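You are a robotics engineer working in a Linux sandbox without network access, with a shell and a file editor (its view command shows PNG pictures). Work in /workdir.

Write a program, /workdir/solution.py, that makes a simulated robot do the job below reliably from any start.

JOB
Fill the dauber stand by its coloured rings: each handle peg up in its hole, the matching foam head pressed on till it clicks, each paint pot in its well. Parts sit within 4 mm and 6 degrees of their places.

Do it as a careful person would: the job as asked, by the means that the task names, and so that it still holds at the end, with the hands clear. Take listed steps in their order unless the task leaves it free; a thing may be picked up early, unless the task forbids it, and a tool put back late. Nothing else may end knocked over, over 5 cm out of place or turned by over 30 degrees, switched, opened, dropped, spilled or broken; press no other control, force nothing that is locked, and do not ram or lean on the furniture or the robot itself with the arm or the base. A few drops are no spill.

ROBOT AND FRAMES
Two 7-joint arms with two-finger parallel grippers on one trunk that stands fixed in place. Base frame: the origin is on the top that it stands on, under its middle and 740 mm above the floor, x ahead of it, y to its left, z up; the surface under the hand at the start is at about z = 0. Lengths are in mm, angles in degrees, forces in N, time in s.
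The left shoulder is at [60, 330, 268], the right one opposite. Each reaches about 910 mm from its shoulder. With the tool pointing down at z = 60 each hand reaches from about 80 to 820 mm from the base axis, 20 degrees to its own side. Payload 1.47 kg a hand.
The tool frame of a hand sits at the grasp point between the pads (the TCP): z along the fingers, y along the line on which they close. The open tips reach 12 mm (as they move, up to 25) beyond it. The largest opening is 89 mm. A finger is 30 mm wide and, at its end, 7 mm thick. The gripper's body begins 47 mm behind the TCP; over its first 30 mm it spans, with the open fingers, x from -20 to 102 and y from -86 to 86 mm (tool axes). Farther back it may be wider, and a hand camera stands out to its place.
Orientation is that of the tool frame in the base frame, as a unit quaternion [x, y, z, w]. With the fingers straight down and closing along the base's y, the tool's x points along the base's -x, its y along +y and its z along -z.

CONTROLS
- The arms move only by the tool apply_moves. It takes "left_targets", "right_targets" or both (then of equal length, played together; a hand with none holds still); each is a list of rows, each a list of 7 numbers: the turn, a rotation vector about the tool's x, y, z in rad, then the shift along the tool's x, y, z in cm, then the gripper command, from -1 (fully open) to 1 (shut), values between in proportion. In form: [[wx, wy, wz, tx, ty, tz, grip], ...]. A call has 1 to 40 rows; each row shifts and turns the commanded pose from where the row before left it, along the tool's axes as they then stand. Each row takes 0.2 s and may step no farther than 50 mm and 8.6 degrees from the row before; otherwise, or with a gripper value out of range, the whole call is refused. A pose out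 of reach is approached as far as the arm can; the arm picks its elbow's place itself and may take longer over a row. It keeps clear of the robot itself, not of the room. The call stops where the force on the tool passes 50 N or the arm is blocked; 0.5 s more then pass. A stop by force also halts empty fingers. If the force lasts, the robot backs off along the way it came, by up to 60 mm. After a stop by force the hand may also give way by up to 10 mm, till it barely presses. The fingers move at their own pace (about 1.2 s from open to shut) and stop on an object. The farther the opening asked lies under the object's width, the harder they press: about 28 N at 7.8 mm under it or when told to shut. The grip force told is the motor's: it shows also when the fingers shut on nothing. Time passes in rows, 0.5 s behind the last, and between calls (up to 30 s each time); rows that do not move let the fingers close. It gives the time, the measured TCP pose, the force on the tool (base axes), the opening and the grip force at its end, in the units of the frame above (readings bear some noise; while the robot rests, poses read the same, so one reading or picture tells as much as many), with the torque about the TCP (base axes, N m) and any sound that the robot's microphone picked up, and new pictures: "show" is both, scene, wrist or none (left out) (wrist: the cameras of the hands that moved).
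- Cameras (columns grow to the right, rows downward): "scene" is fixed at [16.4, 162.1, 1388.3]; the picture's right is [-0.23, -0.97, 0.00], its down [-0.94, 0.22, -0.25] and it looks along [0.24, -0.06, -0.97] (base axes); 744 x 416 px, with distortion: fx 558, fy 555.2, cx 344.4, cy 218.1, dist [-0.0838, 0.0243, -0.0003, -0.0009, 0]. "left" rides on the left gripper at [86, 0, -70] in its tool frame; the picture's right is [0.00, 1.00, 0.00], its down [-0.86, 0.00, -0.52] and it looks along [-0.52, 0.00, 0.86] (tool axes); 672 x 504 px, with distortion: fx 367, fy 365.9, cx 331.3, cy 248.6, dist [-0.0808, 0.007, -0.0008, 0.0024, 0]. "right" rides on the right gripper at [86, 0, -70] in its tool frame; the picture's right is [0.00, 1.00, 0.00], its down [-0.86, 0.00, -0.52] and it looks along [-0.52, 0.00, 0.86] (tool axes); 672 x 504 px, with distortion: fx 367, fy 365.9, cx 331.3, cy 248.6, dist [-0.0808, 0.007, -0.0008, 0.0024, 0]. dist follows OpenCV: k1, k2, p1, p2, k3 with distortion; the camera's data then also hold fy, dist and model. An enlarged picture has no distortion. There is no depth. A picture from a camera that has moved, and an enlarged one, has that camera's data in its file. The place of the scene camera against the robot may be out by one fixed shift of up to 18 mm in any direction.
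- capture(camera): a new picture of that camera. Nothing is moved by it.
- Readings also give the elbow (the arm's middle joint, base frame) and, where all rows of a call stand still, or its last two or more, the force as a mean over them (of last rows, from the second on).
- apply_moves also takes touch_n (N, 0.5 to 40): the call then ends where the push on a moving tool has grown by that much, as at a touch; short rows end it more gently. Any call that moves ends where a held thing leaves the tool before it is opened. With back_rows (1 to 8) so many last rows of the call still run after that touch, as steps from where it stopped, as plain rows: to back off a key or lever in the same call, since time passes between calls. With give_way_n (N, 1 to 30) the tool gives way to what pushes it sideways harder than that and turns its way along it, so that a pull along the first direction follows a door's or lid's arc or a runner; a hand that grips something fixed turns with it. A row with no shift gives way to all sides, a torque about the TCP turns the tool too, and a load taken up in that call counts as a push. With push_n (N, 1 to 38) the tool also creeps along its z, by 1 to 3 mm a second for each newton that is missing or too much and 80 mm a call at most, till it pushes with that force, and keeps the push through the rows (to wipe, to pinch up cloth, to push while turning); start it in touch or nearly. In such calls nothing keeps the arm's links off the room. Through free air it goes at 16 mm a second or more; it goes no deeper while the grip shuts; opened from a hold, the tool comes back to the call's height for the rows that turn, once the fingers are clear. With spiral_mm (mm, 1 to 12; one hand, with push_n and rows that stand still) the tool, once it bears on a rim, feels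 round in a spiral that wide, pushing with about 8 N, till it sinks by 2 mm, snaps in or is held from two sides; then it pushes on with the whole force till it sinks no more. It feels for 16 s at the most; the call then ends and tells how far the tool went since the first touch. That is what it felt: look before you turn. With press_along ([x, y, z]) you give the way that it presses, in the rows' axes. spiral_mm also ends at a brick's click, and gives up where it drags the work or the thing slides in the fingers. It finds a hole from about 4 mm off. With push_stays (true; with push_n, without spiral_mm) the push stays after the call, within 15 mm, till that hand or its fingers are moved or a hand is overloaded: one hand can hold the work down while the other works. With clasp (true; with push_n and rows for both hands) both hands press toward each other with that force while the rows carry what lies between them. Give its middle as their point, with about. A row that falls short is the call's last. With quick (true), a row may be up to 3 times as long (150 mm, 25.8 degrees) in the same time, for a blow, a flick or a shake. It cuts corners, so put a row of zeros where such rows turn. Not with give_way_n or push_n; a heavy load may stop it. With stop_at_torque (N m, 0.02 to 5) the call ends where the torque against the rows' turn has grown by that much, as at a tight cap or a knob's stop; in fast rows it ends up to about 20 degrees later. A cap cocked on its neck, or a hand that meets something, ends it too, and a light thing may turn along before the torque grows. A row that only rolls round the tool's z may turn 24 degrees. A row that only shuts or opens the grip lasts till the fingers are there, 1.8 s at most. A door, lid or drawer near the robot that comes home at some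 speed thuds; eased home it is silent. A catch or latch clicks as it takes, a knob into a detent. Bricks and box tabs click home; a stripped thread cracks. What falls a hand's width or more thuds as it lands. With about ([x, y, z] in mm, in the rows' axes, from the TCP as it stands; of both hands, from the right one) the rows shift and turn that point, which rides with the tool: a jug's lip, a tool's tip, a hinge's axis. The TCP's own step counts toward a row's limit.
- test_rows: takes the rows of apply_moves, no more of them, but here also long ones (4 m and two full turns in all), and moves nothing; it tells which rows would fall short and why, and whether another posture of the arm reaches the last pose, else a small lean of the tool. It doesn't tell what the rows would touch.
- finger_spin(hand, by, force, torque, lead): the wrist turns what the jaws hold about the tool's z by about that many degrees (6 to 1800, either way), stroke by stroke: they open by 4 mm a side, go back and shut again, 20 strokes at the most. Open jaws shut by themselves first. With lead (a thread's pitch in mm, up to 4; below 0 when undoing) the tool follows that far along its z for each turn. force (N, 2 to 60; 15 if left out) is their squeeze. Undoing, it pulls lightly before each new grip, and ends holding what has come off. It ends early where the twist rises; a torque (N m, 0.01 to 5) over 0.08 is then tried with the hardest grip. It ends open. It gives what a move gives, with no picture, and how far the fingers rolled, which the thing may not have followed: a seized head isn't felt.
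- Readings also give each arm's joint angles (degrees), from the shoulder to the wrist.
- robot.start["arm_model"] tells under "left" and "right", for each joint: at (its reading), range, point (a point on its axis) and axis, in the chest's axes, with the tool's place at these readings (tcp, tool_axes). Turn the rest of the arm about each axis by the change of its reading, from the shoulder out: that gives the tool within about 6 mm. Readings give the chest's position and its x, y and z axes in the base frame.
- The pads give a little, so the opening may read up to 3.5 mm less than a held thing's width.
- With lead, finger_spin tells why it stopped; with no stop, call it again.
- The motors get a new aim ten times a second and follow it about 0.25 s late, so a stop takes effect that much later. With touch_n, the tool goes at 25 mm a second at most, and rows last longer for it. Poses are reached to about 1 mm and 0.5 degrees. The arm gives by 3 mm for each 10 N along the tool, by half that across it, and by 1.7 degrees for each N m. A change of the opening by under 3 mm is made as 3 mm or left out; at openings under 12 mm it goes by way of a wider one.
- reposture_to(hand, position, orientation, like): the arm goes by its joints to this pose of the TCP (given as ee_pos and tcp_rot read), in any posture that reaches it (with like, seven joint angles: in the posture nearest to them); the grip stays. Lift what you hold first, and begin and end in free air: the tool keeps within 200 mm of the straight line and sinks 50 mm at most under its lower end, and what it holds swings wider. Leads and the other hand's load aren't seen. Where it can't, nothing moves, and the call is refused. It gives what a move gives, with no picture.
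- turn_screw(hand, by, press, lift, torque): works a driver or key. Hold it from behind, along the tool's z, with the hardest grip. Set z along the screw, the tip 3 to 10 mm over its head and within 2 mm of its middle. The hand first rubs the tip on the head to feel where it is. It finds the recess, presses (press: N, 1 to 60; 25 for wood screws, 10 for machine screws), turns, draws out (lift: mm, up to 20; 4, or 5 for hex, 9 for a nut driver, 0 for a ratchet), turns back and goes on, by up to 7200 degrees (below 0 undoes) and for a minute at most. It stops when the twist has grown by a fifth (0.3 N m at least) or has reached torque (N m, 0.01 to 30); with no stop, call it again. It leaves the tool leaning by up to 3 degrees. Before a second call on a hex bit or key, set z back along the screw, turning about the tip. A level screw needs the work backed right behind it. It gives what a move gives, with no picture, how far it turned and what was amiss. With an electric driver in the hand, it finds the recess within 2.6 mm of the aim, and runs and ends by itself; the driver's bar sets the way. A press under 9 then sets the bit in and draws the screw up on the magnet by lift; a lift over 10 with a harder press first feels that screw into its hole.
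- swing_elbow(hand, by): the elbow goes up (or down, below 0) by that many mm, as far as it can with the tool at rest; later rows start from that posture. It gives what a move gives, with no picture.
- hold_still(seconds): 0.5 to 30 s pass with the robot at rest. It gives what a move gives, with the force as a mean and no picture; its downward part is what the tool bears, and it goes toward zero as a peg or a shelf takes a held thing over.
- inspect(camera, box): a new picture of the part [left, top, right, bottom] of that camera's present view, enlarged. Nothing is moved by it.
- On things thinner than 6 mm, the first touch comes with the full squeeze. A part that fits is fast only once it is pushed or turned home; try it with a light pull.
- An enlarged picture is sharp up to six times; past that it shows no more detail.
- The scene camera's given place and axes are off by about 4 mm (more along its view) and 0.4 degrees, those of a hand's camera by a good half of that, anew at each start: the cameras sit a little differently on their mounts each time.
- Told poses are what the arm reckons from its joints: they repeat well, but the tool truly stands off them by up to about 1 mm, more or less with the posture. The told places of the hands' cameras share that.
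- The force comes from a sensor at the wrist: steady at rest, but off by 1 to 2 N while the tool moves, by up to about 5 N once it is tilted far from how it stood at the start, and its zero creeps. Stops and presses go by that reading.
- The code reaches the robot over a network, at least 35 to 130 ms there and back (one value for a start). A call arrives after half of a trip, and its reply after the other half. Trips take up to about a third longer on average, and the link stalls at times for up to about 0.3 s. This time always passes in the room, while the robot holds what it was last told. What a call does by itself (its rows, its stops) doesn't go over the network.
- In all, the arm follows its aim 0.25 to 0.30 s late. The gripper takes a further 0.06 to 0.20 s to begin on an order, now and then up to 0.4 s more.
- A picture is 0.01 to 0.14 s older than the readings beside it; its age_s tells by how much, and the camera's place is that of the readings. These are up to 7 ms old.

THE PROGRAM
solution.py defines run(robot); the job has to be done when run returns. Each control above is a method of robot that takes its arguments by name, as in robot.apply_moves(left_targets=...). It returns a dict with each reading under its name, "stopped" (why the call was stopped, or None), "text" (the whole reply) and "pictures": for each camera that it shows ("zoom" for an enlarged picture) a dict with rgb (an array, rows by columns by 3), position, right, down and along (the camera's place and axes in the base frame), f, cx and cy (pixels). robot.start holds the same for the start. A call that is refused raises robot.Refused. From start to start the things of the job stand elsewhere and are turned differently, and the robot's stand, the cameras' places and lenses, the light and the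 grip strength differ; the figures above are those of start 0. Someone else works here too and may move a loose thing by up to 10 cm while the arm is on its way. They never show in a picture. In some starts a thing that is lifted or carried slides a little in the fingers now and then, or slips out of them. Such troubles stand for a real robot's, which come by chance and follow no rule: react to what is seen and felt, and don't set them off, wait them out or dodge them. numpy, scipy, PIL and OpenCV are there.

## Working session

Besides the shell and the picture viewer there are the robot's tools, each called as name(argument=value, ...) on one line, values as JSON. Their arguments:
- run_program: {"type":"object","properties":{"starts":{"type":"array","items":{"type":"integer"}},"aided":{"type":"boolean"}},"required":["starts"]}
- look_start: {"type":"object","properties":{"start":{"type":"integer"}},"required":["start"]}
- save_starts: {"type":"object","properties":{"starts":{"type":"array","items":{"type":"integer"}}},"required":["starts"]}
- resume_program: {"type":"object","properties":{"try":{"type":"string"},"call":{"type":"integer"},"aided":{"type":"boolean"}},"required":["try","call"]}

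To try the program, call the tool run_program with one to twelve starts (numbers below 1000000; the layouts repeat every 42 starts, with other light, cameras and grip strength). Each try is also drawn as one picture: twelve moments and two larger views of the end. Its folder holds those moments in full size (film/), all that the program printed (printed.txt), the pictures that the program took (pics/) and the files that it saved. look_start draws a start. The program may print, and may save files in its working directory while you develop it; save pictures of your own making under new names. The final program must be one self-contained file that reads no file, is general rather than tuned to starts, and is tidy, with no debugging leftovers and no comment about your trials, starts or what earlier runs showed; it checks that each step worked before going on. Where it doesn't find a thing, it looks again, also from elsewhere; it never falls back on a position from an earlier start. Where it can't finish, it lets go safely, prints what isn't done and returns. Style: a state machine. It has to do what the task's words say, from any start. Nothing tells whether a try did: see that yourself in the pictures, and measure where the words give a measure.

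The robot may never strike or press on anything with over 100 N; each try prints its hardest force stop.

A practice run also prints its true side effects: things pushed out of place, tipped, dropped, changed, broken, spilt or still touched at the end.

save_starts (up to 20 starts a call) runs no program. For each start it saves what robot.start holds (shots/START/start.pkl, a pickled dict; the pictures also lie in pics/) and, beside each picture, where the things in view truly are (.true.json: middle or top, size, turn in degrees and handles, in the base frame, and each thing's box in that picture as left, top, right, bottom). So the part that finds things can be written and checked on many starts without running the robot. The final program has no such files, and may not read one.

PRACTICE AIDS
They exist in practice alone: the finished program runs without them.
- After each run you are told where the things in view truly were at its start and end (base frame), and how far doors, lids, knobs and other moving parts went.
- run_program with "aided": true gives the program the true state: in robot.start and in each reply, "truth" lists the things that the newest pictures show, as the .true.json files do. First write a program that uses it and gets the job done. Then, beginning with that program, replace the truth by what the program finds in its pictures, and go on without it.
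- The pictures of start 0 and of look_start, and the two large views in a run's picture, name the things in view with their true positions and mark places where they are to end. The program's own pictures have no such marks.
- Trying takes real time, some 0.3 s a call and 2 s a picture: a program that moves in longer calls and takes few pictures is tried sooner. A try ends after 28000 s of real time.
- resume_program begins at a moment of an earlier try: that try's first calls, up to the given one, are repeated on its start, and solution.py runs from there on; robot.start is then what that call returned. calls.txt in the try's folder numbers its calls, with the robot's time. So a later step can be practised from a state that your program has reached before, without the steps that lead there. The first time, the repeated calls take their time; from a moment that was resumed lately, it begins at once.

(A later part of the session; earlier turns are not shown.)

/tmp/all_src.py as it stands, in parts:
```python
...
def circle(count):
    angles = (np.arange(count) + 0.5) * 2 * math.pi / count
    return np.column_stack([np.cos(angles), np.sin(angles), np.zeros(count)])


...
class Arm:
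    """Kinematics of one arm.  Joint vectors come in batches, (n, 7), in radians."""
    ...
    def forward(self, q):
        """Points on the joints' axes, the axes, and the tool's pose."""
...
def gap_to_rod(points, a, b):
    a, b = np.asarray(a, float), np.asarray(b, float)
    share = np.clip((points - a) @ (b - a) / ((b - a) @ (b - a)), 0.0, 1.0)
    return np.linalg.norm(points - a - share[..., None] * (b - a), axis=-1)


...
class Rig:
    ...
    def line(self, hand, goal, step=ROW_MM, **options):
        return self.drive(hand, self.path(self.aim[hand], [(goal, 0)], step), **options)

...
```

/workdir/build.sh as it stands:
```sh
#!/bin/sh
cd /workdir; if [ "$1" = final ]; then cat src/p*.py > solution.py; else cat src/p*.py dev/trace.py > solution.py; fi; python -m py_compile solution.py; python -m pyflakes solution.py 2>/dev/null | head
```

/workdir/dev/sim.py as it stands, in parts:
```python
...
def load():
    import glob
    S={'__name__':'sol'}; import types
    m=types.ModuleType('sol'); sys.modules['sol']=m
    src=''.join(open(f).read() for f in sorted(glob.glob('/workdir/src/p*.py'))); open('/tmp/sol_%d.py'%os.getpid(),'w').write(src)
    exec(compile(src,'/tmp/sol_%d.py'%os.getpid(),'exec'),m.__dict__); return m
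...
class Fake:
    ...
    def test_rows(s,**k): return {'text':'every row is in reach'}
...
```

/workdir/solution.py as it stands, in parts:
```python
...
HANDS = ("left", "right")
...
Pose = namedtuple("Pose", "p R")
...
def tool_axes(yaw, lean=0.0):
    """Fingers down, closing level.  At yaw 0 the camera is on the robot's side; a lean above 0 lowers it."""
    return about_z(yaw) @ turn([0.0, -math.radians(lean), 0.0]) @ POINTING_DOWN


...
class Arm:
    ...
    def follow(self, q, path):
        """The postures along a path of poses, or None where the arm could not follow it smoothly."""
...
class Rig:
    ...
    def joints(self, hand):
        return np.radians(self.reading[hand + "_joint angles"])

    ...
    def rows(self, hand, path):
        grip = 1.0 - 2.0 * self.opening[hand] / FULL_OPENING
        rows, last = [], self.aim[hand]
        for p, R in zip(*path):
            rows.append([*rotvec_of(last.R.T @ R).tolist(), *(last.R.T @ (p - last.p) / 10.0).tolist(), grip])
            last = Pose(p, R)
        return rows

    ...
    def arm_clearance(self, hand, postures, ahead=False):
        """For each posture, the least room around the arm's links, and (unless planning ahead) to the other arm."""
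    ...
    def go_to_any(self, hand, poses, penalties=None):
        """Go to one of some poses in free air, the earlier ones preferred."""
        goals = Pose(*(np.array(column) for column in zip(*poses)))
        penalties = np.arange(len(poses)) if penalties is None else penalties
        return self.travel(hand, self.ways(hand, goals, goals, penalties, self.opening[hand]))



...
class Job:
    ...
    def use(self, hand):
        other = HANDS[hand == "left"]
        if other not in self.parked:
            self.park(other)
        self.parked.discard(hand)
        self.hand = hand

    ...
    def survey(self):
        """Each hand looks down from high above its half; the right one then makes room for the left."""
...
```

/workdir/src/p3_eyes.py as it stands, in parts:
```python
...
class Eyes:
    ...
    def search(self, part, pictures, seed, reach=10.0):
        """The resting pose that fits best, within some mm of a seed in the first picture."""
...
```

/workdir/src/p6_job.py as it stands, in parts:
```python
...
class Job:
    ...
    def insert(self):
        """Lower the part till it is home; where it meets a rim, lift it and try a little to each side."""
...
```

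```bash
cd /workdir; n=$(grep -n "meet the other" runs/029_start2025/trace.txt | head -1 | cut -d: -f1); sed -n "$((n-25)),$((n+8))p" runs/029_start2025/trace.txt | cut -c1-420
```

```text
CHOOSE green head t 339.5
APPROACH pink head t 339.5
    plan right pitch 0.0 HOME at 25.0
    pic 39 right tcp [348.0, -207.2, 114.1] w 55.6 yaw 45 lean 0 track 0.4 0.45
    examine True 0.81 head v3 [ 348.  -206.9   30.2] tilt 0.1
GRASP pink head t 342.9
CARRY pink head t 351.2
ALIGN pink head t 355.5
    pic 40 right tcp [347.7, 144.6, 173.8] w 39.9 yaw 135 lean -0 track 1.0 0.36
    in_hand 0.77 foot [ 0.7 -0.1 35.2] was [ 0.6  0.  35.9] axis [-0.2  0.1] was [0. 0.] [348.2 144.2 159.9] tilt 0.1
    track_stand True [318.02, 80.34] -0.02
    at_home pink handle 0.48 share 0.57 [346.9 144.1  65. ] tilt 0.3
INSERT pink head t 356.5
    sink_to [ 0.4  0.4 -0.3] t 359.8
    call apply_moves {'touch_n': 16.0} t 362.4 stopped: stopped in row 10 (right hand): the force on the tool changed by as much as was asked; the commanded pose now lies on the row's line, as far along as the tool got ['heard: snap'] z [347.6 145.1 138.3] w 40.2 F [0.2, 0.0, 1.1]
RELEASE pink head t 362.4
    pic 41 right tcp [345.8, 144.5, 191.8] w 55.6 yaw 135 lean 0 track 2.0 0.50
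    at_home pink head 0.79 share 1.00 [346.8 143.7 124.1] tilt 0.1
CHOOSE pink head t 365.9
APPROACH white head t 365.9
    plan left pitch 18.0 HOME at 25.0
    pic 42 left tcp [173.4, -247.6, 98.9] w 55.6 yaw -120 lean 18 track 2.1 0.20
    examine True 0.71 head v3 [ 160.1 -269.1   21.3] tilt 0.1
GRASP white head t 377.6
CARRY white head t 386.8
    test_rows [ 172.4 -247.7  290. ] left hand would fall short: row 1, 2, 3, 4, 5 (row 1: the arm would meet the other arm; short by 38.0 mm and 0.0 degrees; no clear posture reaches the last pose from here)
    test_rows [ 172.4 -247.7  290. ] left hand would fall short: row 1, 2, 3, 4, 5 (row 1: the arm would meet the other arm; short by 38.0 mm and 0.0 degrees; no clear posture reaches the last pose from here)
    test_rows [440. -50. 290.] left hand would fall short: row 1, 2 (row 1: the arm would meet the other arm; short by 40.0 mm and 0.0 degrees; another posture of the arm reaches the last pose)
    test_rows [440. -50. 290.] left hand would fall short: row 1, 2 (row 1: the arm would meet the other arm; short by 40.0 mm and 0.0 degrees; another posture of the arm reaches the last pose)
    test_rows [440. -50. 290.] left hand would fall short: row 1, 2 (row 1: the arm would meet the other arm; short by 40.0 mm and 0.0 degrees; another posture of the arm reaches the last pose)
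    test_rows [ 172.4 -247.7  360. ] left hand would fall short: row 1, 2, 3, 4, 5, 6 (row 1: the arm would meet the other arm; short by 43.0 mm and 0.0 degrees; no clear posture reaches the last pose from here)
    test_rows [ 172.4 -247.7  360. ] left hand would fall short: row 1, 2, 3, 4, 5, 6 (row 1: the arm would meet the other arm; short by 43.0 mm and 0.0 degrees; no clear posture reaches the last pose from here)
    test_rows [ 172.4 -247.7  360. ] left hand would fall short: row 1, 2, 3, 4, 5, 6 (row 1: the arm would meet the other arm; short by 43.0 mm and 0.0 degrees; no clear posture reaches the last pose from here)
    test_rows [330. -50. 360.] left hand would fall short: row 1, 2 (row 1: the arm would meet the other arm; short by 40.0 mm and 0.0 degrees; another posture of the arm reaches the last pose)
```

```bash
cd /workdir; for r in 029_start2030 029_start2031 024_start165; do echo == $r; grep -n -B4 -A3 "meet the other" runs/$r/trace.txt | cut -c1-330 | head -40; done; head -c 1500 runs/029_start2025/calls.txt
```

```text
== 029_start2030
256-    pic 52 right tcp [324.3, -168.1, 119.3] w 50.0 yaw -60 lean 18 track 0.9 0.42
257-    examine True 0.87 pot v3 [ 337.2 -190.    31.3] tilt 0.2
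258-GRASP white pot t 458.4
259-CARRY white pot t 467.0
260:    test_rows [287.8 307.   91.4] right hand would fall short: row 13, 14, 15, 16, 17 (row 13: the arm would meet the other arm; short by 19.0 mm and 3.0 degrees; another posture of the arm reaches the last pose)
261-ALIGN white pot t 472.7
262-    pic 53 right tcp [287.2, 306.6, 92.2] w 33.6 yaw 15 lean 18 track 1.1 0.27
263-    in_hand 0.87 foot [10.8 -0.  43. ] was [10.5  0.  43.3] axis [-17.8  -0.1] was [-17.4  -0. ] [290.1 307.4  70.4] tilt 0.4
--
270-    at_home white pot 0.85 share 0.82 [292.2 308.4  37.4] tilt 0.0
271-CHOOSE white pot t 482.2
272-APPROACH pink pot t 482.2
273-    plan right pitch 18.0 HOME at 35.0
274:    test_rows [464.7 288.7 120. ] right hand would fall short: row 3, 4, 5 (row 3: the arm would meet the other arm; short by 13.0 mm and 0.0 degrees; another posture of the arm reaches the last pose)
275:    test_rows [464.7 288.7 120. ] right hand would fall short: row 3 (row 3: the arm would meet the other arm; short by 13.0 mm and 0.0 degrees; another posture of the arm reaches the last pose)
276-    pic 55 right tcp [464.6, 288.5, 120.9] w 49.6 yaw 75 lean 18 track 0.9 0.12
277-    examine True 0.85 pot v3 [471.1 312.9  31.7] tilt 0.1
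278-GRASP pink pot t 496.6
279-CARRY pink pot t 504.9
280:    call apply_moves {} t 516.0 stopped: None ['right hand out of reach, approached as far as the arm can: row 5 (row 5: the arm would meet the other arm; short by 6.0 mm and 7.0 degrees)'] z [293.  238.9 219.9] w 34.0 F [0.4, 0.3, -0.2]
281-  >> carry: the right arm was stopped on its way: out of reach
282-  !! SETBACK
283-RECOVER pink pot t 516.0
284-CARRY pink pot t 516.0
285:    test_rows [289.4 243.3  91.6] right hand would fall short: row 1, 2, 3 (row 1: the arm would meet the other arm; short by 41.0 mm and 7.0 degrees; another posture of the arm reaches the last pose)
286:    test_rows [289.4 243.3  91.6] right hand would fall short: row 1, 2, 3, 4, 5, 6 (row 1: the arm would meet the other arm; short by 2.0 mm and 6.0 degrees; another posture of the arm reaches the last pose)
287-ALIGN pink pot t 519.0
288-    pic 56 right tcp [288.7, 242.7, 91.3] w 34.0 yaw 15 lean 18 track 0.9 0.36
289-    in_hand 0.88 foot [11.1 -0.1 43.4] was [11.   0.  43.4] axis [-17.5   0.1] was [-17.6  -0. ] [291.3 243.3  69. ] tilt 0.2
== 029_start2031
193-    at_home pink head 0.80 share 1.00 [346.3 243.7 124.2] tilt 0.1
194-CHOOSE pink head t 345.9
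195-APPROACH white head t 345.9
196-    plan left pitch 12.0 HOME at 25.0
197:    test_rows [ 151.7 -186.5  103.2] left hand would fall short: row 20, 21, 22, 23, 24 (row 20: the arm would meet the other arm; short by 39.0 mm and 2.0 degrees; another posture of the arm reaches the last pose)
198-    pic 42 left tcp [151.3, -185.5, 101.7] w 55.5 yaw -150 lean 12 track 1.9 0.40
199-    examine True 0.50 head v3 [ 138.  -194.3   21.2] tilt 0.2
200-GRASP white head t 361.0
--
216-    pic 45 right tcp [484.8, 289.3, 116.1] w 49.6 yaw 75 lean 24 track 0.9 0.22
217-    examine True 0.85 pot v3 [493.7 320.   31.1] tilt 0.0
218-GRASP pink pot t 396.3
219-CARRY pink pot t 405.3
220:    test_rows [287.4 243.8  59.7] right hand would fall short: row 1 (row 1: the arm would meet the other arm; short by 13.0 mm and 0.0 degrees; no clear posture reaches the last pose from here; it does with the tool turned by [-14.0, 0.0, -6.0] degrees about the base axes)
221-ALIGN pink pot t 418.5
222-    pic 46 right tcp [288.1, 242.4, 91.0] w 33.5 yaw 15 lean 24 track 1.0 0.21
223-    in_hand 0.67 foot [14.2  0.  41.9] was [14.3  0.  42.6] axis [-23.3  -0. ] was [-23.4  -0. ] [292.2 243.5  69.5] tilt 0.5
== 024_start165
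159-    pic 36 left tcp [152.2, -220.5, 103.2] w 56.3 yaw -135 lean 18 track 4.2 0.56
160-    examine True 0.82 head v3 [ 135.5 -238.1   20.9] tilt 0.1
161-GRASP red head t 321.1
162-CARRY red head t 330.4
163:    test_rows [348.9 -79.9 172.6] left hand would fall short: row 2 (row 2: the arm would meet the other arm; short by 27.0 mm and 0.0 degrees; another posture of the arm reaches the last pose)
164:    test_rows [348.9 -79.9 172.6] left hand would fall short: row 2 (row 2: the arm would meet the other arm; short by 27.0 mm and 0.0 degrees; another posture of the arm reaches the last pose)
165:    test_rows [348.9 -79.9 172.6] left hand would fall short: row 2 (row 2: the arm would meet the other arm; short by 27.0 mm and 0.0 degrees; another posture of the arm reaches the last pose)
166:    test_rows [348.9 -79.9 172.6] left hand would fall short: row 2 (row 2: the arm would meet the other arm; short by 27.0 mm and 0.0 degrees; another posture of the arm reaches the last pose)
167-ALIGN red head t 334.6
168-    pic 37 left tcp [347.4, -79.2, 172.6] w 40.3 yaw -105 lean 18 track 1.7 0.31
169-    in_hand 0.77 foot [ 7.6  0.2 32.4] was [ 7.7 -0.  33.9] axis [-16.9   0.1] was [-17.7   0. ] [347.  -81.6 160.6] tilt 0.9
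1 0.3 s test_rows
2 5.8 s apply_moves
3 6.6 s apply_moves
4 7.1 s test_rows
5 10.8 s apply_moves
6 11.0 s test_rows
7 16.5 s apply_moves
8 17.4 s apply_moves
9 18.5 s test_rows
10 20.3 s apply_moves
11 21.2 s apply_moves
12 21.5 s test_rows
13 24.0 s apply_moves
14 24.9 s apply_moves
15 25.2 s test_rows
16 27.6 s apply_moves
17 28.5 s apply_moves
18 29.9 s test_rows
19 34.2 s apply_moves
20 35.1 s apply_moves
21 35.4 s test_rows
22 38.9 s apply_moves
23 39.8 s apply_moves
24 40.1 s test_rows
25 43.8 s apply_moves
26 44.7 s apply_moves
27 45.5 s test_rows
28 48.1 s apply_moves
29 48.4 s test_rows
30 53.4 s apply_moves
31 55.1 s apply_moves
32 55.4 s test_rows
33 57.9 s apply_moves
34 58.8 s apply_moves
35 59.1 s test_rows
36 61.6 s apply_moves
37 62.5 s apply_moves
38 63.7 s test_rows
39 68.0 s apply_moves
40 68.9 s apply_moves
41 69.3 s test_rows
42 72.8 s apply_moves
43 73.7 s apply_moves
44 74.1 s test_rows
45 79.2 s apply_moves
46 80.1 s apply_moves
47 105.9 s test_rows
48 111.4 s apply_moves
49 111.6 s test_rows
50 113.7 s apply_moves
51 113.9 s test_rows
52 114.8 s apply_moves
53 116.7 s apply_moves
54 120.2 s apply_moves
55 122.2 s apply_moves
56 123.7 s apply_moves
57 124.0 s test_rows
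58 126.3 s apply_moves
59 126.4 s test_rows
60 128.1 s apply_moves
61 129.3 s apply_moves
62 130.2 s apply_moves
63 131.1 s apply_moves
64 134.8 s apply_moves
65 136.1 s apply_moves
66 137.4 s apply_moves
67 138.3 s apply_moves
68 138.8 s test_rows
69 140.9 s apply_moves
70 141.0 s test_
```

```bash
cd /workdir; cp -r src src_old5; cat > dev/exp.py <<'EOF'

def run(robot):
    import pickle
    job=Job(robot); rig=job.rig; rng=np.random.default_rng(int(abs(robot.start['left_ee_pos'][0])*10))
    job.survey(); data=[]
    for hand in HANDS:
        job.use(hand); other=HANDS[hand=='left']; side=-1.0 if hand=='left' else 1.0
        for yaw0 in (0,90,180,270):
            try: rig.go_to_any(hand,[Pose(np.array([380.,0.,z]),tool_axes(yaw0)) for z in (230.,260.)])
            except Setback as e: print(e); continue
            k=0
            for _ in range(600):
                if k>=70: break
                sh=rig.arms[other].shoulder
                goal=Pose(np.array([rng.uniform(60,420),side*rng.uniform(230,480),rng.uniform(20,380)]),tool_axes(yaw0+rng.uniform(-70,70),rng.choice([0,0,12,18,24,35,-12])))
                mid=Pose(np.array([rng.uniform(200,400),side*rng.uniform(0,150),goal.p[2]]),goal.R)
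                path=rig.path(rig.aim[hand],[(mid,0),(goal,0)])
                if len(path.p)>40: continue
                q=rig.arms[hand].follow(rig.joints(hand),path)
                if q is None: continue
                if rig.arm_clearance(hand,q).min()>50: continue
                t=robot.test_rows(**{hand+'_targets':rig.rows(hand,path)})['text']; k+=1
                data.append(dict(hand=hand,q0=rig.joints(hand),qo=rig.joints(other),start=tuple(rig.aim[hand]),path=tuple(path),q=q,text=t))
    pickle.dump(dict(data=data,model=robot.start['arm_model'],chest=robot.start['chest position']),open('guard.pkl','wb'))
    print(len(data))
EOF
cat src/p*.py dev/exp.py > solution.py; python -m py_compile solution.py
```

```text
(no output)
```

run_program(starts=[2025,2030], aided=true)

```text
start 2025: the program ran to its end; ended at 148 s after 586 calls; force stops 0; side effects: none; picture: runs/030_start2025/film.png
truly, at the start (base frame, mm): white dauber handle middle [337.0, 298.0, 57.0], turned -90.0 degrees; white paint pot middle [337.0, -290.0, 32.0], turned -90.0 degrees; pink dauber handle middle [255.0, 298.0, 57.0], turned -90.0 degrees; pink paint pot middle [414.0, 217.0, 32.0], turned -112.0 degrees; purple dauber handle middle [337.0, 374.0, 57.0], turned -90.0 degrees; purple paint pot middle [425.0, -108.0, 32.0], turned 138.0 degrees; red dauber handle middle [255.0, 450.0, 57.0], turned -90.0 degrees; red paint pot middle [365.0, 463.0, 32.0], turned -89.0 degrees; green dauber handle middle [255.0, 374.0, 57.0], turned -90.0 degrees; green paint pot middle [457.0, -166.0, 32.0], turned -72.0 degrees; white foam head middle [161.0, -269.0, 21.0], turned 104.0 degrees; pink foam head middle [348.0, -207.0, 30.0], turned 5.0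 degrees; purple foam head middle [79.0, -66.0, 21.0], turned -51.0 degrees; red foam head middle [229.0, -29.0, 30.0], turned 16.0 degrees; green foam head middle [337.0, -138.0, 30.0], turned -90.0 degrees; dauber stand middle [318.0, 80.0, 29.0], turned -90.0 degrees
truly, at the end (base frame, mm): white dauber handle middle [337.0, 298.0, 57.0], turned -90.0 degrees; white paint pot middle [337.0, -290.0, 32.0], turned -90.0 degrees; pink dauber handle middle [255.0, 298.0, 57.0], turned -90.0 degrees; pink paint pot middle [414.0, 217.0, 32.0], turned -112.0 degrees; purple dauber handle middle [337.0, 374.0, 57.0], turned -90.0 degrees; purple paint pot middle [425.0, -108.0, 32.0], turned 138.0 degrees; red dauber handle middle [255.0, 450.0, 57.0], turned -90.0 degrees; red paint pot middle [365.0, 463.0, 32.0], turned -89.0 degrees; green dauber handle middle [255.0, 374.0, 57.0], turned -90.0 degrees; green paint pot middle [457.0, -166.0, 32.0], turned -72.0 degrees; white foam head middle [161.0, -269.0, 21.0], turned 104.0 degrees; pink foam head middle [348.0, -207.0, 30.0], turned 5.0 degrees; purple foam head middle [79.0, -66.0, 21.0], turned -51.0 degrees; red foam head middle [229.0, -29.0, 30.0], turned 16.0 degrees; green foam head middle [337.0, -138.0, 30.0], turned -90.0 degrees; dauber stand middle [318.0, 80.0, 29.0], turned -90.0 degrees
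560

start 2030: the program ran to its end; ended at 146 s after 586 calls; force stops 0; side effects: none; picture: runs/030_start2030/film.png
truly, at the start (base frame, mm): white dauber handle middle [337.0, 398.0, 57.0], turned -90.0 degrees; white paint pot middle [337.0, -190.0, 32.0], turned -90.0 degrees; pink dauber handle middle [255.0, 398.0, 57.0], turned -90.0 degrees; pink paint pot middle [471.0, 313.0, 32.0], turned -29.0 degrees; purple dauber handle middle [337.0, 474.0, 57.0], turned -90.0 degrees; purple paint pot middle [414.0, -5.0, 32.0], turned -156.0 degrees; red dauber handle middle [255.0, 550.0, 57.0], turned -90.0 degrees; red paint pot middle [394.0, 512.0, 32.0], turned -32.0 degrees; green dauber handle middle [255.0, 474.0, 57.0], turned -90.0 degrees; green paint pot middle [414.0, -64.0, 32.0], turned 132.0 degrees; white foam head middle [103.0, -133.0, 21.0], turned 153.0 degrees; pink foam head middle [337.0, -114.0, 30.0], turned -90.0 degrees; purple foam head middle [122.0, -1.0, 21.0], turned -32.0 degrees; red foam head middle [208.0, 3.0, 30.0], turned 89.0 degrees; green foam head middle [320.0, -16.0, 30.0], turned 174.0 degrees; dauber stand middle [318.0, 180.0, 29.0], turned -90.0 degrees
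truly, at the end (base frame, mm): white dauber handle middle [337.0, 398.0, 57.0], turned -90.0 degrees; white paint pot middle [337.0, -190.0, 32.0], turned -90.0 degrees; pink dauber handle middle [255.0, 398.0, 57.0], turned -90.0 degrees; pink paint pot middle [471.0, 313.0, 32.0], turned -29.0 degrees; purple dauber handle middle [337.0, 474.0, 57.0], turned -90.0 degrees; purple paint pot middle [414.0, -5.0, 32.0], turned -156.0 degrees; red dauber handle middle [255.0, 550.0, 57.0], turned -90.0 degrees; red paint pot middle [394.0, 512.0, 32.0], turned -32.0 degrees; green dauber handle middle [255.0, 474.0, 57.0], turned -90.0 degrees; green paint pot middle [414.0, -64.0, 32.0], turned 132.0 degrees; white foam head middle [103.0, -133.0, 21.0], turned 153.0 degrees; pink foam head middle [337.0, -114.0, 30.0], turned -90.0 degrees; purple foam head middle [122.0, -1.0, 21.0], turned -32.0 degrees; red foam head middle [208.0, 3.0, 30.0], turned 89.0 degrees; green foam head middle [320.0, -16.0, 30.0], turned 174.0 degrees; dauber stand middle [318.0, 180.0, 29.0], turned -90.0 degrees
560
```

```bash
cd /workdir; ./build.sh; cat > dev/g1.py <<'EOF'
import pickle,re,sys,numpy as np
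from collections import Counter
sys.path.insert(0,'/workdir/dev')
from sim import *
np.set_printoptions(precision=1,suppress=True,linewidth=200)
S=[]
for r in ('030_start2025','030_start2030'):
    D=pickle.load(open(f'/workdir/runs/{r}/guard.pkl','rb'))
    arms={h:Arm(D['model'][h],np.array(D['chest'])) for h in HANDS}
    c=Counter()
    for d in D['data']:
        m=re.search(r'\(row (\d+): ([^;]*); short by ([\d.]+) mm and ([\d.]+)',d['text'])
        c[d['hand'],m.group(2) if m else d['text'][:50]]+=1
    print(c)
    for h in HANDS:
        d=[d for d in D['data'] if d['hand']==h][0]; o=HANDS[h=='left']
        P,A,T=arms[o].forward(d['qo'][None]); print(o,np.degrees(d['qo']));print(P[0],T.p)
print(D['data'][5]['text'])
EOF
cd dev; python g1.py
```

```text
Counter({('left', 'the arm would meet the other arm'): 193, ('right', 'the arm would meet the other arm'): 117, ('right', 'every row is in reach'): 115, ('left', 'every row is in reach'): 72, ('right', "the arm would meet the robot's body"): 44, ('left', "the arm would meet the robot's body"): 15, ('right', 'the arm is stretched'): 4})
right [-19.7  -1.3 -35.3 103.   -0.6  78.  -10.1]
[[  60.  -330.   268. ]
 [  60.  -330.   268. ]
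 [  53.7 -327.8  560.9]
 [  83.9 -370.8  561.9]
 [ 285.2 -658.4  566.9]
 [ 285.2 -658.4  566.9]
 [ 329.2 -720.5  470. ]] [[ 329.6 -720.3  320.2]]
left [  9.  -38.6 -26.9 131.3 -16.3  84.5 123.7]
[[  60.   330.   268. ]
 [  60.   330.   268. ]
 [-120.5  358.6  497. ]
 [ -80.7  376.3  526.3]
 [ 256.9  464.1  566.7]
 [ 256.9  464.1  566.7]
 [ 331.4  478.2  469.5]] [[331.2 477.8 319.7]]
Counter({('left', 'the arm would meet the other arm'): 180, ('right', 'the arm would meet the other arm'): 145, ('right', 'every row is in reach'): 98, ('left', 'every row is in reach'): 72, ('right', "the arm would meet the robot's body"): 37, ('left', "the arm would meet the robot's body"): 25, ('left', 'the arm is stretched'): 3})
right [-24.7  -1.5 -30.3 103.1  -1.   78.1  -9.6]
[[  60.  -329.8  268.1]
 [  60.  -329.8  268.1]
 [  53.  -326.6  561. ]
 [  83.1 -369.6  562.2]
 [ 284.5 -657.3  568. ]
 [ 284.5 -657.3  568. ]
 [ 328.  -719.7  471.1]] [[ 327.7 -720.2  321.3]]
left [ -3.3 -26.7 -31.  123.4 -13.6  80.2 150.8]
[[ 60.  330.2 268.1]
 [ 60.  330.2 268.1]
 [-71.5 322.6 529.9]
 [-32.9 351.9 550.1]
 [264.1 538.6 566. ]
 [264.1 538.6 566. ]
 [330.4 575.7 469.1]] [[330.4 575.7 319.3]]
left hand would fall short: row 10, 11, 12, 13 (row 10: the arm would meet the other arm; short by 25.0 mm and 0.0 degrees; no clear posture reaches the last pose from here)
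```

```bash
cd /workdir; cat > dev/g2.py <<'EOF'
import pickle,re,sys,numpy as np
from collections import Counter
sys.path.insert(0,'/workdir/dev')
from sim import *
np.set_printoptions(precision=1,suppress=True,linewidth=200)
B=[];OK=[]
for r in ('030_start2025','030_start2030'):
    D=pickle.load(open(f'/workdir/runs/{r}/guard.pkl','rb'))
    arms={h:Arm(D['model'][h],np.array(D['chest'])) for h in HANDS}
    for d in D['data']:
        m=re.search(r'\(row (\d+): ([^;]*); short by ([\d.]+) mm and ([\d.]+)',d['text'])
        h=d['hand'];o=HANDS[h=='left']; q=np.vstack([d['q0'],d['q']]); p=np.vstack([d['start'][0],d['path'][0]])
        def rec(qq):
            P,A,T=arms[h].forward(qq[None]); Po,Ao,To=arms[o].forward(d['qo'][None])
            return dict(h=h,P=P[0],A=A[0],p=T.p[0],R=T.R[0],Po=Po[0],Ao=Ao[0],po=To.p[0],Ro=To.R[0],q=qq,qo=d['qo'],run=r)
        k=int(m.group(1)) if m else len(q)
        OK+=[rec(x) for x in q[max(1,k-3):k]]
        if m and 'meet' in m.group(2):
            L=np.linalg.norm(p[k]-p[k-1]); f=1-float(m.group(3))/L
            if L<15: continue
            x=rec(q[k-1]+np.clip(f,0,1)*(q[k]-q[k-1])); x.update(f=f,L=L,why=m.group(2),nxt=rec(q[k])); B.append(x)
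pickle.dump((B,OK),open('/tmp/guard.pkl','wb'))
print(len(B),len(OK)); print(np.histogram([b['f'] for b in B],bins=np.arange(-.3,1.1,.05)))
def segd(a,b,c,d):
    t=np.linspace(0,1,60)[:,None]; pts=a+t*(b-a); g=gap_to_rod(pts,c,d); i=g.argmin(); return g[i],t[i,0]
def segs(P,p,R): return dict(base=(P[0]*[1,1,0],P[0]),upper=(P[0],P[3]),fore=(P[3],P[4]),wr=(P[4],P[6]),hand=(P[6],p),bar=(p-55*R[:,1]-60*R[:,2],p+55*R[:,1]-60*R[:,2]))
rows=[]
for b in B:
    if 'other' not in b['why']: continue
    A=segs(b['P'],b['p'],b['R']);C=segs(b['Po'],b['po'],b['Ro'])
    ds=sorted((round(segd(*A[i],*C[j])[0]),i,j) for i in A for j in C)
    rows.append((ds[0][1:],b['p'][2],ds[:3],b['h'],b['f']))
rows.sort(key=lambda r:(r[0],r[1]))
for r in rows[::6]: print(round(r[1]),r[2],r[3],round(r[4],2))
EOF
cd dev; python g2.py
```

```text
756 3360
(array([ 0,  0,  0,  0,  0, 32, 64, 41, 31, 29, 49, 29, 37, 30, 56, 40, 29, 44, 32, 53, 36, 31, 38, 35, 20,  0,  0]), array([-0.3, -0.2, -0.2, -0.2, -0.1, -0.1, -0. ,  0. ,  0.1,  0.1,  0.2,  0.2,  0.3,  0.3,  0.4,  0.4,  0.5,  0.5,  0.6,  0.6,  0.7,  0.7,  0.8,  0.8,  0.9,  0.9,  1. ,  1. ]))
328 [(100, 'bar', 'bar'), (115, 'hand', 'upper'), (116, 'hand', 'base')] right 0.69
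25 [(113, 'bar', 'base'), (168, 'hand', 'base'), (168, 'wr', 'base')] left 0.02
31 [(114, 'bar', 'base'), (156, 'hand', 'base'), (156, 'wr', 'base')] left 0.37
35 [(108, 'bar', 'base'), (123, 'hand', 'base'), (148, 'wr', 'base')] left 0.09
41 [(141, 'bar', 'base'), (141, 'hand', 'base'), (141, 'wr', 'base')] right 0.05
47 [(191, 'bar', 'base'), (197, 'hand', 'base'), (197, 'wr', 'base')] left 0.63
54 [(176, 'bar', 'base'), (193, 'hand', 'base'), (193, 'wr', 'base')] right 0.14
62 [(120, 'bar', 'base'), (122, 'hand', 'base'), (162, 'wr', 'base')] left 0.5
67 [(141, 'bar', 'base'), (155, 'hand', 'base'), (155, 'wr', 'base')] left 0.49
72 [(102, 'bar', 'base'), (153, 'hand', 'base'), (160, 'wr', 'base')] left 0.82
76 [(102, 'bar', 'base'), (153, 'hand', 'base'), (153, 'wr', 'base')] left 0.19
84 [(144, 'bar', 'base'), (144, 'hand', 'base'), (144, 'wr', 'base')] right -0.0
89 [(124, 'bar', 'base'), (124, 'hand', 'base'), (124, 'wr', 'base')] right 0.49
96 [(114, 'bar', 'base'), (148, 'hand', 'base'), (148, 'wr', 'base')] left 0.41
102 [(168, 'bar', 'base'), (179, 'hand', 'base'), (179, 'wr', 'base')] left 0.12
108 [(173, 'bar', 'base'), (173, 'hand', 'base'), (173, 'hand', 'upper')] left 0.49
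112 [(145, 'bar', 'base'), (152, 'hand', 'base'), (152, 'wr', 'base')] right 0.21
117 [(107, 'bar', 'base'), (141, 'bar', 'upper'), (161, 'hand', 'base')] left 0.88
120 [(94, 'bar', 'base'), (130, 'bar', 'upper'), (136, 'hand', 'base')] right 0.52
122 [(140, 'bar', 'base'), (148, 'hand', 'base'), (166, 'bar', 'upper')] left 0.03
125 [(120, 'bar', 'base'), (148, 'hand', 'base'), (148, 'wr', 'base')] right 0.4
129 [(164, 'bar', 'base'), (166, 'hand', 'base'), (166, 'hand', 'upper')] left -0.01
132 [(127, 'bar', 'base'), (148, 'bar', 'upper'), (168, 'hand', 'base')] left -0.0
139 [(133, 'bar', 'base'), (149, 'hand', 'base'), (149, 'hand', 'upper')] left 0.07
142 [(188, 'bar', 'base'), (191, 'hand', 'base'), (191, 'hand', 'upper')] left 0.91
146 [(117, 'bar', 'base'), (133, 'bar', 'upper'), (163, 'hand', 'base')] left 0.85
149 [(144, 'bar', 'base'), (156, 'bar', 'upper'), (183, 'hand', 'base')] left 0.01
152 [(98, 'bar', 'base'), (115, 'bar', 'upper'), (153, 'hand', 'base')] right 0.32
157 [(103, 'bar', 'base'), (115, 'bar', 'upper'), (157, 'hand', 'base')] right 0.5
160 [(133, 'bar', 'base'), (143, 'bar', 'upper'), (150, 'hand', 'base')] right 0.81
163 [(143, 'bar', 'base'), (149, 'bar', 'upper'), (155, 'hand', 'base')] right 0.7
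167 [(195, 'bar', 'base'), (200, 'bar', 'upper'), (203, 'hand', 'base')] right 0.6
170 [(135, 'bar', 'base'), (140, 'bar', 'upper'), (167, 'hand', 'base')] right 0.0
174 [(121, 'bar', 'base'), (126, 'bar', 'upper'), (172, 'hand', 'base')] right 0.36
177 [(108, 'bar', 'base'), (116, 'bar', 'upper'), (138, 'hand', 'base')] left 0.01
181 [(119, 'bar', 'base'), (122, 'bar', 'upper'), (123, 'hand', 'base')] left 0.16
185 [(135, 'bar', 'base'), (137, 'bar', 'upper'), (178, 'hand', 'upper')] left 0.13
188 [(183, 'bar', 'base'), (184, 'bar', 'upper'), (204, 'hand', 'base')] right 0.43
191 [(171, 'bar', 'base'), (172, 'bar', 'upper'), (182, 'hand', 'base')] left 0.56
194 [(192, 'bar', 'base'), (193, 'bar', 'upper'), (209, 'hand', 'base')] right 0.89
200 [(221, 'bar', 'base'), (222, 'bar', 'upper'), (225, 'hand', 'base')] left 0.05
206 [(148, 'bar', 'base'), (148, 'bar', 'upper'), (179, 'hand', 'base')] right 0.29
208 [(147, 'bar', 'base'), (147, 'bar', 'upper'), (167, 'hand', 'base')] left 0.86
212 [(117, 'bar', 'base'), (117, 'bar', 'upper'), (150, 'hand', 'base')] right 0.44
214 [(185, 'bar', 'base'), (185, 'bar', 'upper'), (190, 'hand', 'upper')] left 0.41
218 [(152, 'bar', 'base'), (152, 'bar', 'upper'), (155, 'hand', 'base')] right 0.28
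225 [(184, 'bar', 'base'), (184, 'bar', 'upper'), (184, 'hand', 'base')] right 0.71
229 [(92, 'bar', 'base'), (92, 'bar', 'upper'), (127, 'hand', 'base')] right 0.79
236 [(95, 'bar', 'base'), (95, 'bar', 'upper'), (140, 'hand', 'base')] right 0.65
243 [(124, 'bar', 'base'), (124, 'bar', 'upper'), (170, 'hand', 'base')] right 0.21
256 [(108, 'bar', 'base'), (108, 'bar', 'upper'), (145, 'hand', 'base')] right 0.84
226 [(154, 'bar', 'upper'), (156, 'bar', 'base'), (164, 'hand', 'base')] left 0.69
237 [(170, 'bar', 'upper'), (171, 'bar', 'base'), (217, 'hand', 'base')] left 0.47
248 [(212, 'bar', 'upper'), (215, 'bar', 'base'), (234, 'hand', 'base')] left 0.57
256 [(116, 'bar', 'upper'), (117, 'bar', 'base'), (150, 'hand', 'base')] right 0.41
263 [(122, 'bar', 'upper'), (123, 'bar', 'base'), (135, 'hand', 'base')] right 0.07
273 [(136, 'bar', 'upper'), (149, 'bar', 'base'), (188, 'hand', 'base')] left 0.41
279 [(158, 'bar', 'upper'), (166, 'bar', 'base'), (211, 'hand', 'upper')] left 0.24
284 [(171, 'bar', 'upper'), (180, 'bar', 'base'), (219, 'hand', 'base')] left 0.0
288 [(139, 'bar', 'upper'), (144, 'hand', 'upper'), (145, 'hand', 'base')] left 0.41
293 [(161, 'bar', 'upper'), (179, 'bar', 'base'), (213, 'hand', 'base')] left 0.34
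304 [(159, 'bar', 'upper'), (181, 'bar', 'base'), (203, 'hand', 'upper')] left 0.18
311 [(158, 'bar', 'upper'), (185, 'bar', 'base'), (208, 'hand', 'upper')] left 0.84
320 [(164, 'bar', 'upper'), (190, 'bar', 'base'), (216, 'hand', 'upper')] left 0.91
326 [(105, 'bar', 'upper'), (124, 'hand', 'base'), (124, 'hand', 'upper')] right 0.81
334 [(141, 'bar', 'upper'), (156, 'hand', 'upper'), (156, 'wr', 'upper')] left 0.0
339 [(161, 'bar', 'upper'), (199, 'bar', 'base'), (210, 'hand', 'upper')] left 0.88
346 [(137, 'bar', 'upper'), (169, 'hand', 'upper'), (169, 'wr', 'upper')] left 0.43
356 [(166, 'bar', 'upper'), (171, 'hand', 'upper'), (191, 'hand', 'base')] left 0.15
374 [(150, 'bar', 'upper'), (181, 'hand', 'upper'), (192, 'wr', 'upper')] left 0.62
379 [(133, 'bar', 'upper'), (154, 'hand', 'upper'), (189, 'bar', 'fore')] left 0.91
27 [(191, 'hand', 'base'), (191, 'wr', 'base'), (205, 'bar', 'base')] left 0.37
45 [(82, 'hand', 'base'), (105, 'bar', 'base'), (142, 'wr', 'base')] right 0.29
63 [(201, 'hand', 'base'), (201, 'wr', 'base'), (211, 'hand', 'upper')] left 0.71
78 [(155, 'hand', 'base'), (155, 'wr', 'base'), (161, 'hand', 'upper')] right 0.45
91 [(138, 'hand', 'base'), (149, 'bar', 'base'), (168, 'wr', 'base')] left 0.87
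106 [(164, 'hand', 'base'), (164, 'wr', 'base'), (165, 'hand', 'upper')] left 0.53
121 [(170, 'hand', 'base'), (170, 'hand', 'upper'), (170, 'wr', 'base')] left 0.91
127 [(148, 'hand', 'base'), (148, 'hand', 'upper'), (148, 'wr', 'base')] right 0.09
139 [(108, 'hand', 'base'), (125, 'bar', 'base'), (142, 'hand', 'upper')] right 0.47
150 [(158, 'hand', 'base'), (158, 'hand', 'upper'), (158, 'wr', 'base')] right 0.69
157 [(154, 'hand', 'base'), (178, 'bar', 'base'), (186, 'hand', 'upper')] left 0.9
166 [(153, 'hand', 'base'), (159, 'bar', 'base'), (165, 'bar', 'upper')] left 0.91
178 [(87, 'hand', 'base'), (109, 'bar', 'base'), (115, 'bar', 'upper')] right 0.28
187 [(210, 'hand', 'base'), (221, 'bar', 'base'), (222, 'bar', 'upper')] left 0.29
200 [(190, 'hand', 'base'), (190, 'hand', 'upper'), (193, 'bar', 'base')] right 0.68
222 [(140, 'hand', 'base'), (148, 'hand', 'upper'), (158, 'bar', 'base')] left 0.63
232 [(130, 'hand', 'base'), (135, 'hand', 'upper'), (146, 'bar', 'base')] right 0.63
252 [(184, 'hand', 'base'), (184, 'hand', 'upper'), (186, 'bar', 'upper')] left 0.42
278 [(100, 'hand', 'base'), (100, 'hand', 'upper'), (138, 'bar', 'base')] right 0.26
281 [(106, 'hand', 'base'), (106, 'hand', 'upper'), (123, 'bar', 'upper')] right 0.4
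293 [(118, 'hand', 'base'), (118, 'hand', 'upper'), (132, 'bar', 'upper')] right 0.68
303 [(137, 'hand', 'base'), (137, 'hand', 'upper'), (159, 'bar', 'upper')] right 0.76
348 [(145, 'hand', 'base'), (145, 'hand', 'upper'), (148, 'bar', 'upper')] right 0.88
165 [(175, 'hand', 'upper'), (175, 'wr', 'upper'), (179, 'hand', 'base')] left 0.82
195 [(179, 'hand', 'upper'), (179, 'wr', 'upper'), (188, 'hand', 'base')] left 0.03
261 [(161, 'hand', 'upper'), (161, 'wr', 'upper'), (176, 'bar', 'upper')] left 0.7
278 [(152, 'hand', 'upper'), (153, 'hand', 'base'), (161, 'bar', 'upper')] left 0.26
294 [(169, 'hand', 'upper'), (170, 'hand', 'base'), (175, 'bar', 'upper')] left 0.01
309 [(157, 'hand', 'upper'), (163, 'hand', 'base'), (169, 'bar', 'upper')] left 0.22
318 [(114, 'hand', 'upper'), (115, 'hand', 'base'), (135, 'bar', 'upper')] right 0.82
342 [(156, 'hand', 'upper'), (157, 'bar', 'upper'), (163, 'wr', 'upper')] left 0.29
350 [(155, 'hand', 'upper'), (173, 'hand', 'base'), (185, 'bar', 'upper')] left 0.0
359 [(153, 'hand', 'upper'), (158, 'bar', 'upper'), (179, 'hand', 'base')] left 0.65
375 [(162, 'hand', 'upper'), (178, 'bar', 'upper'), (188, 'hand', 'base')] left 0.1
108 [(199, 'wr', 'upper'), (200, 'fore', 'upper'), (200, 'wr', 'base')] left 0.01
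```

```bash
cd /workdir/dev; cat > g3.py <<'EOF'
import pickle,numpy as np,cv2
B,OK=pickle.load(open('/tmp/guard.pkl','rb'))
im=np.full((1200,1800,3),255,np.uint8)
for b in B:
    if 'other' not in b['why']: continue
    lean=np.degrees(np.arccos(-b['R'][2,2]))
    if lean>13: continue
    z=b['p'][2]; col=0 if z<130 else 1 if z<230 else 2; row=0 if b['h']=='left' else 1
    s=b['Po'][0].copy(); s[2]=z+80; v=(s-b['p'])@b['R']
    o=np.array([300+600*col,300+600*row])
    cv2.circle(im,tuple(int(x) for x in o+v[:2]*1.2),3,(0,0,255) if lean<3 else (255,0,0),-1)
for c in range(3):
    for r in range(2):
        o=(300+600*c,300+600*r)
        for R in (50,100,150,200): cv2.circle(im,o,int(R*1.2),(200,200,200),1)
        cv2.line(im,o,(o[0]+100,o[1]),(0,150,0),2)
cv2.imwrite('/tmp/g.png',im)
EOF
python g3.py
```

```text
/workdir/dev/g3.py:6: RuntimeWarning: invalid value encountered in arccos
  lean=np.degrees(np.arccos(-b['R'][2,2]))
```

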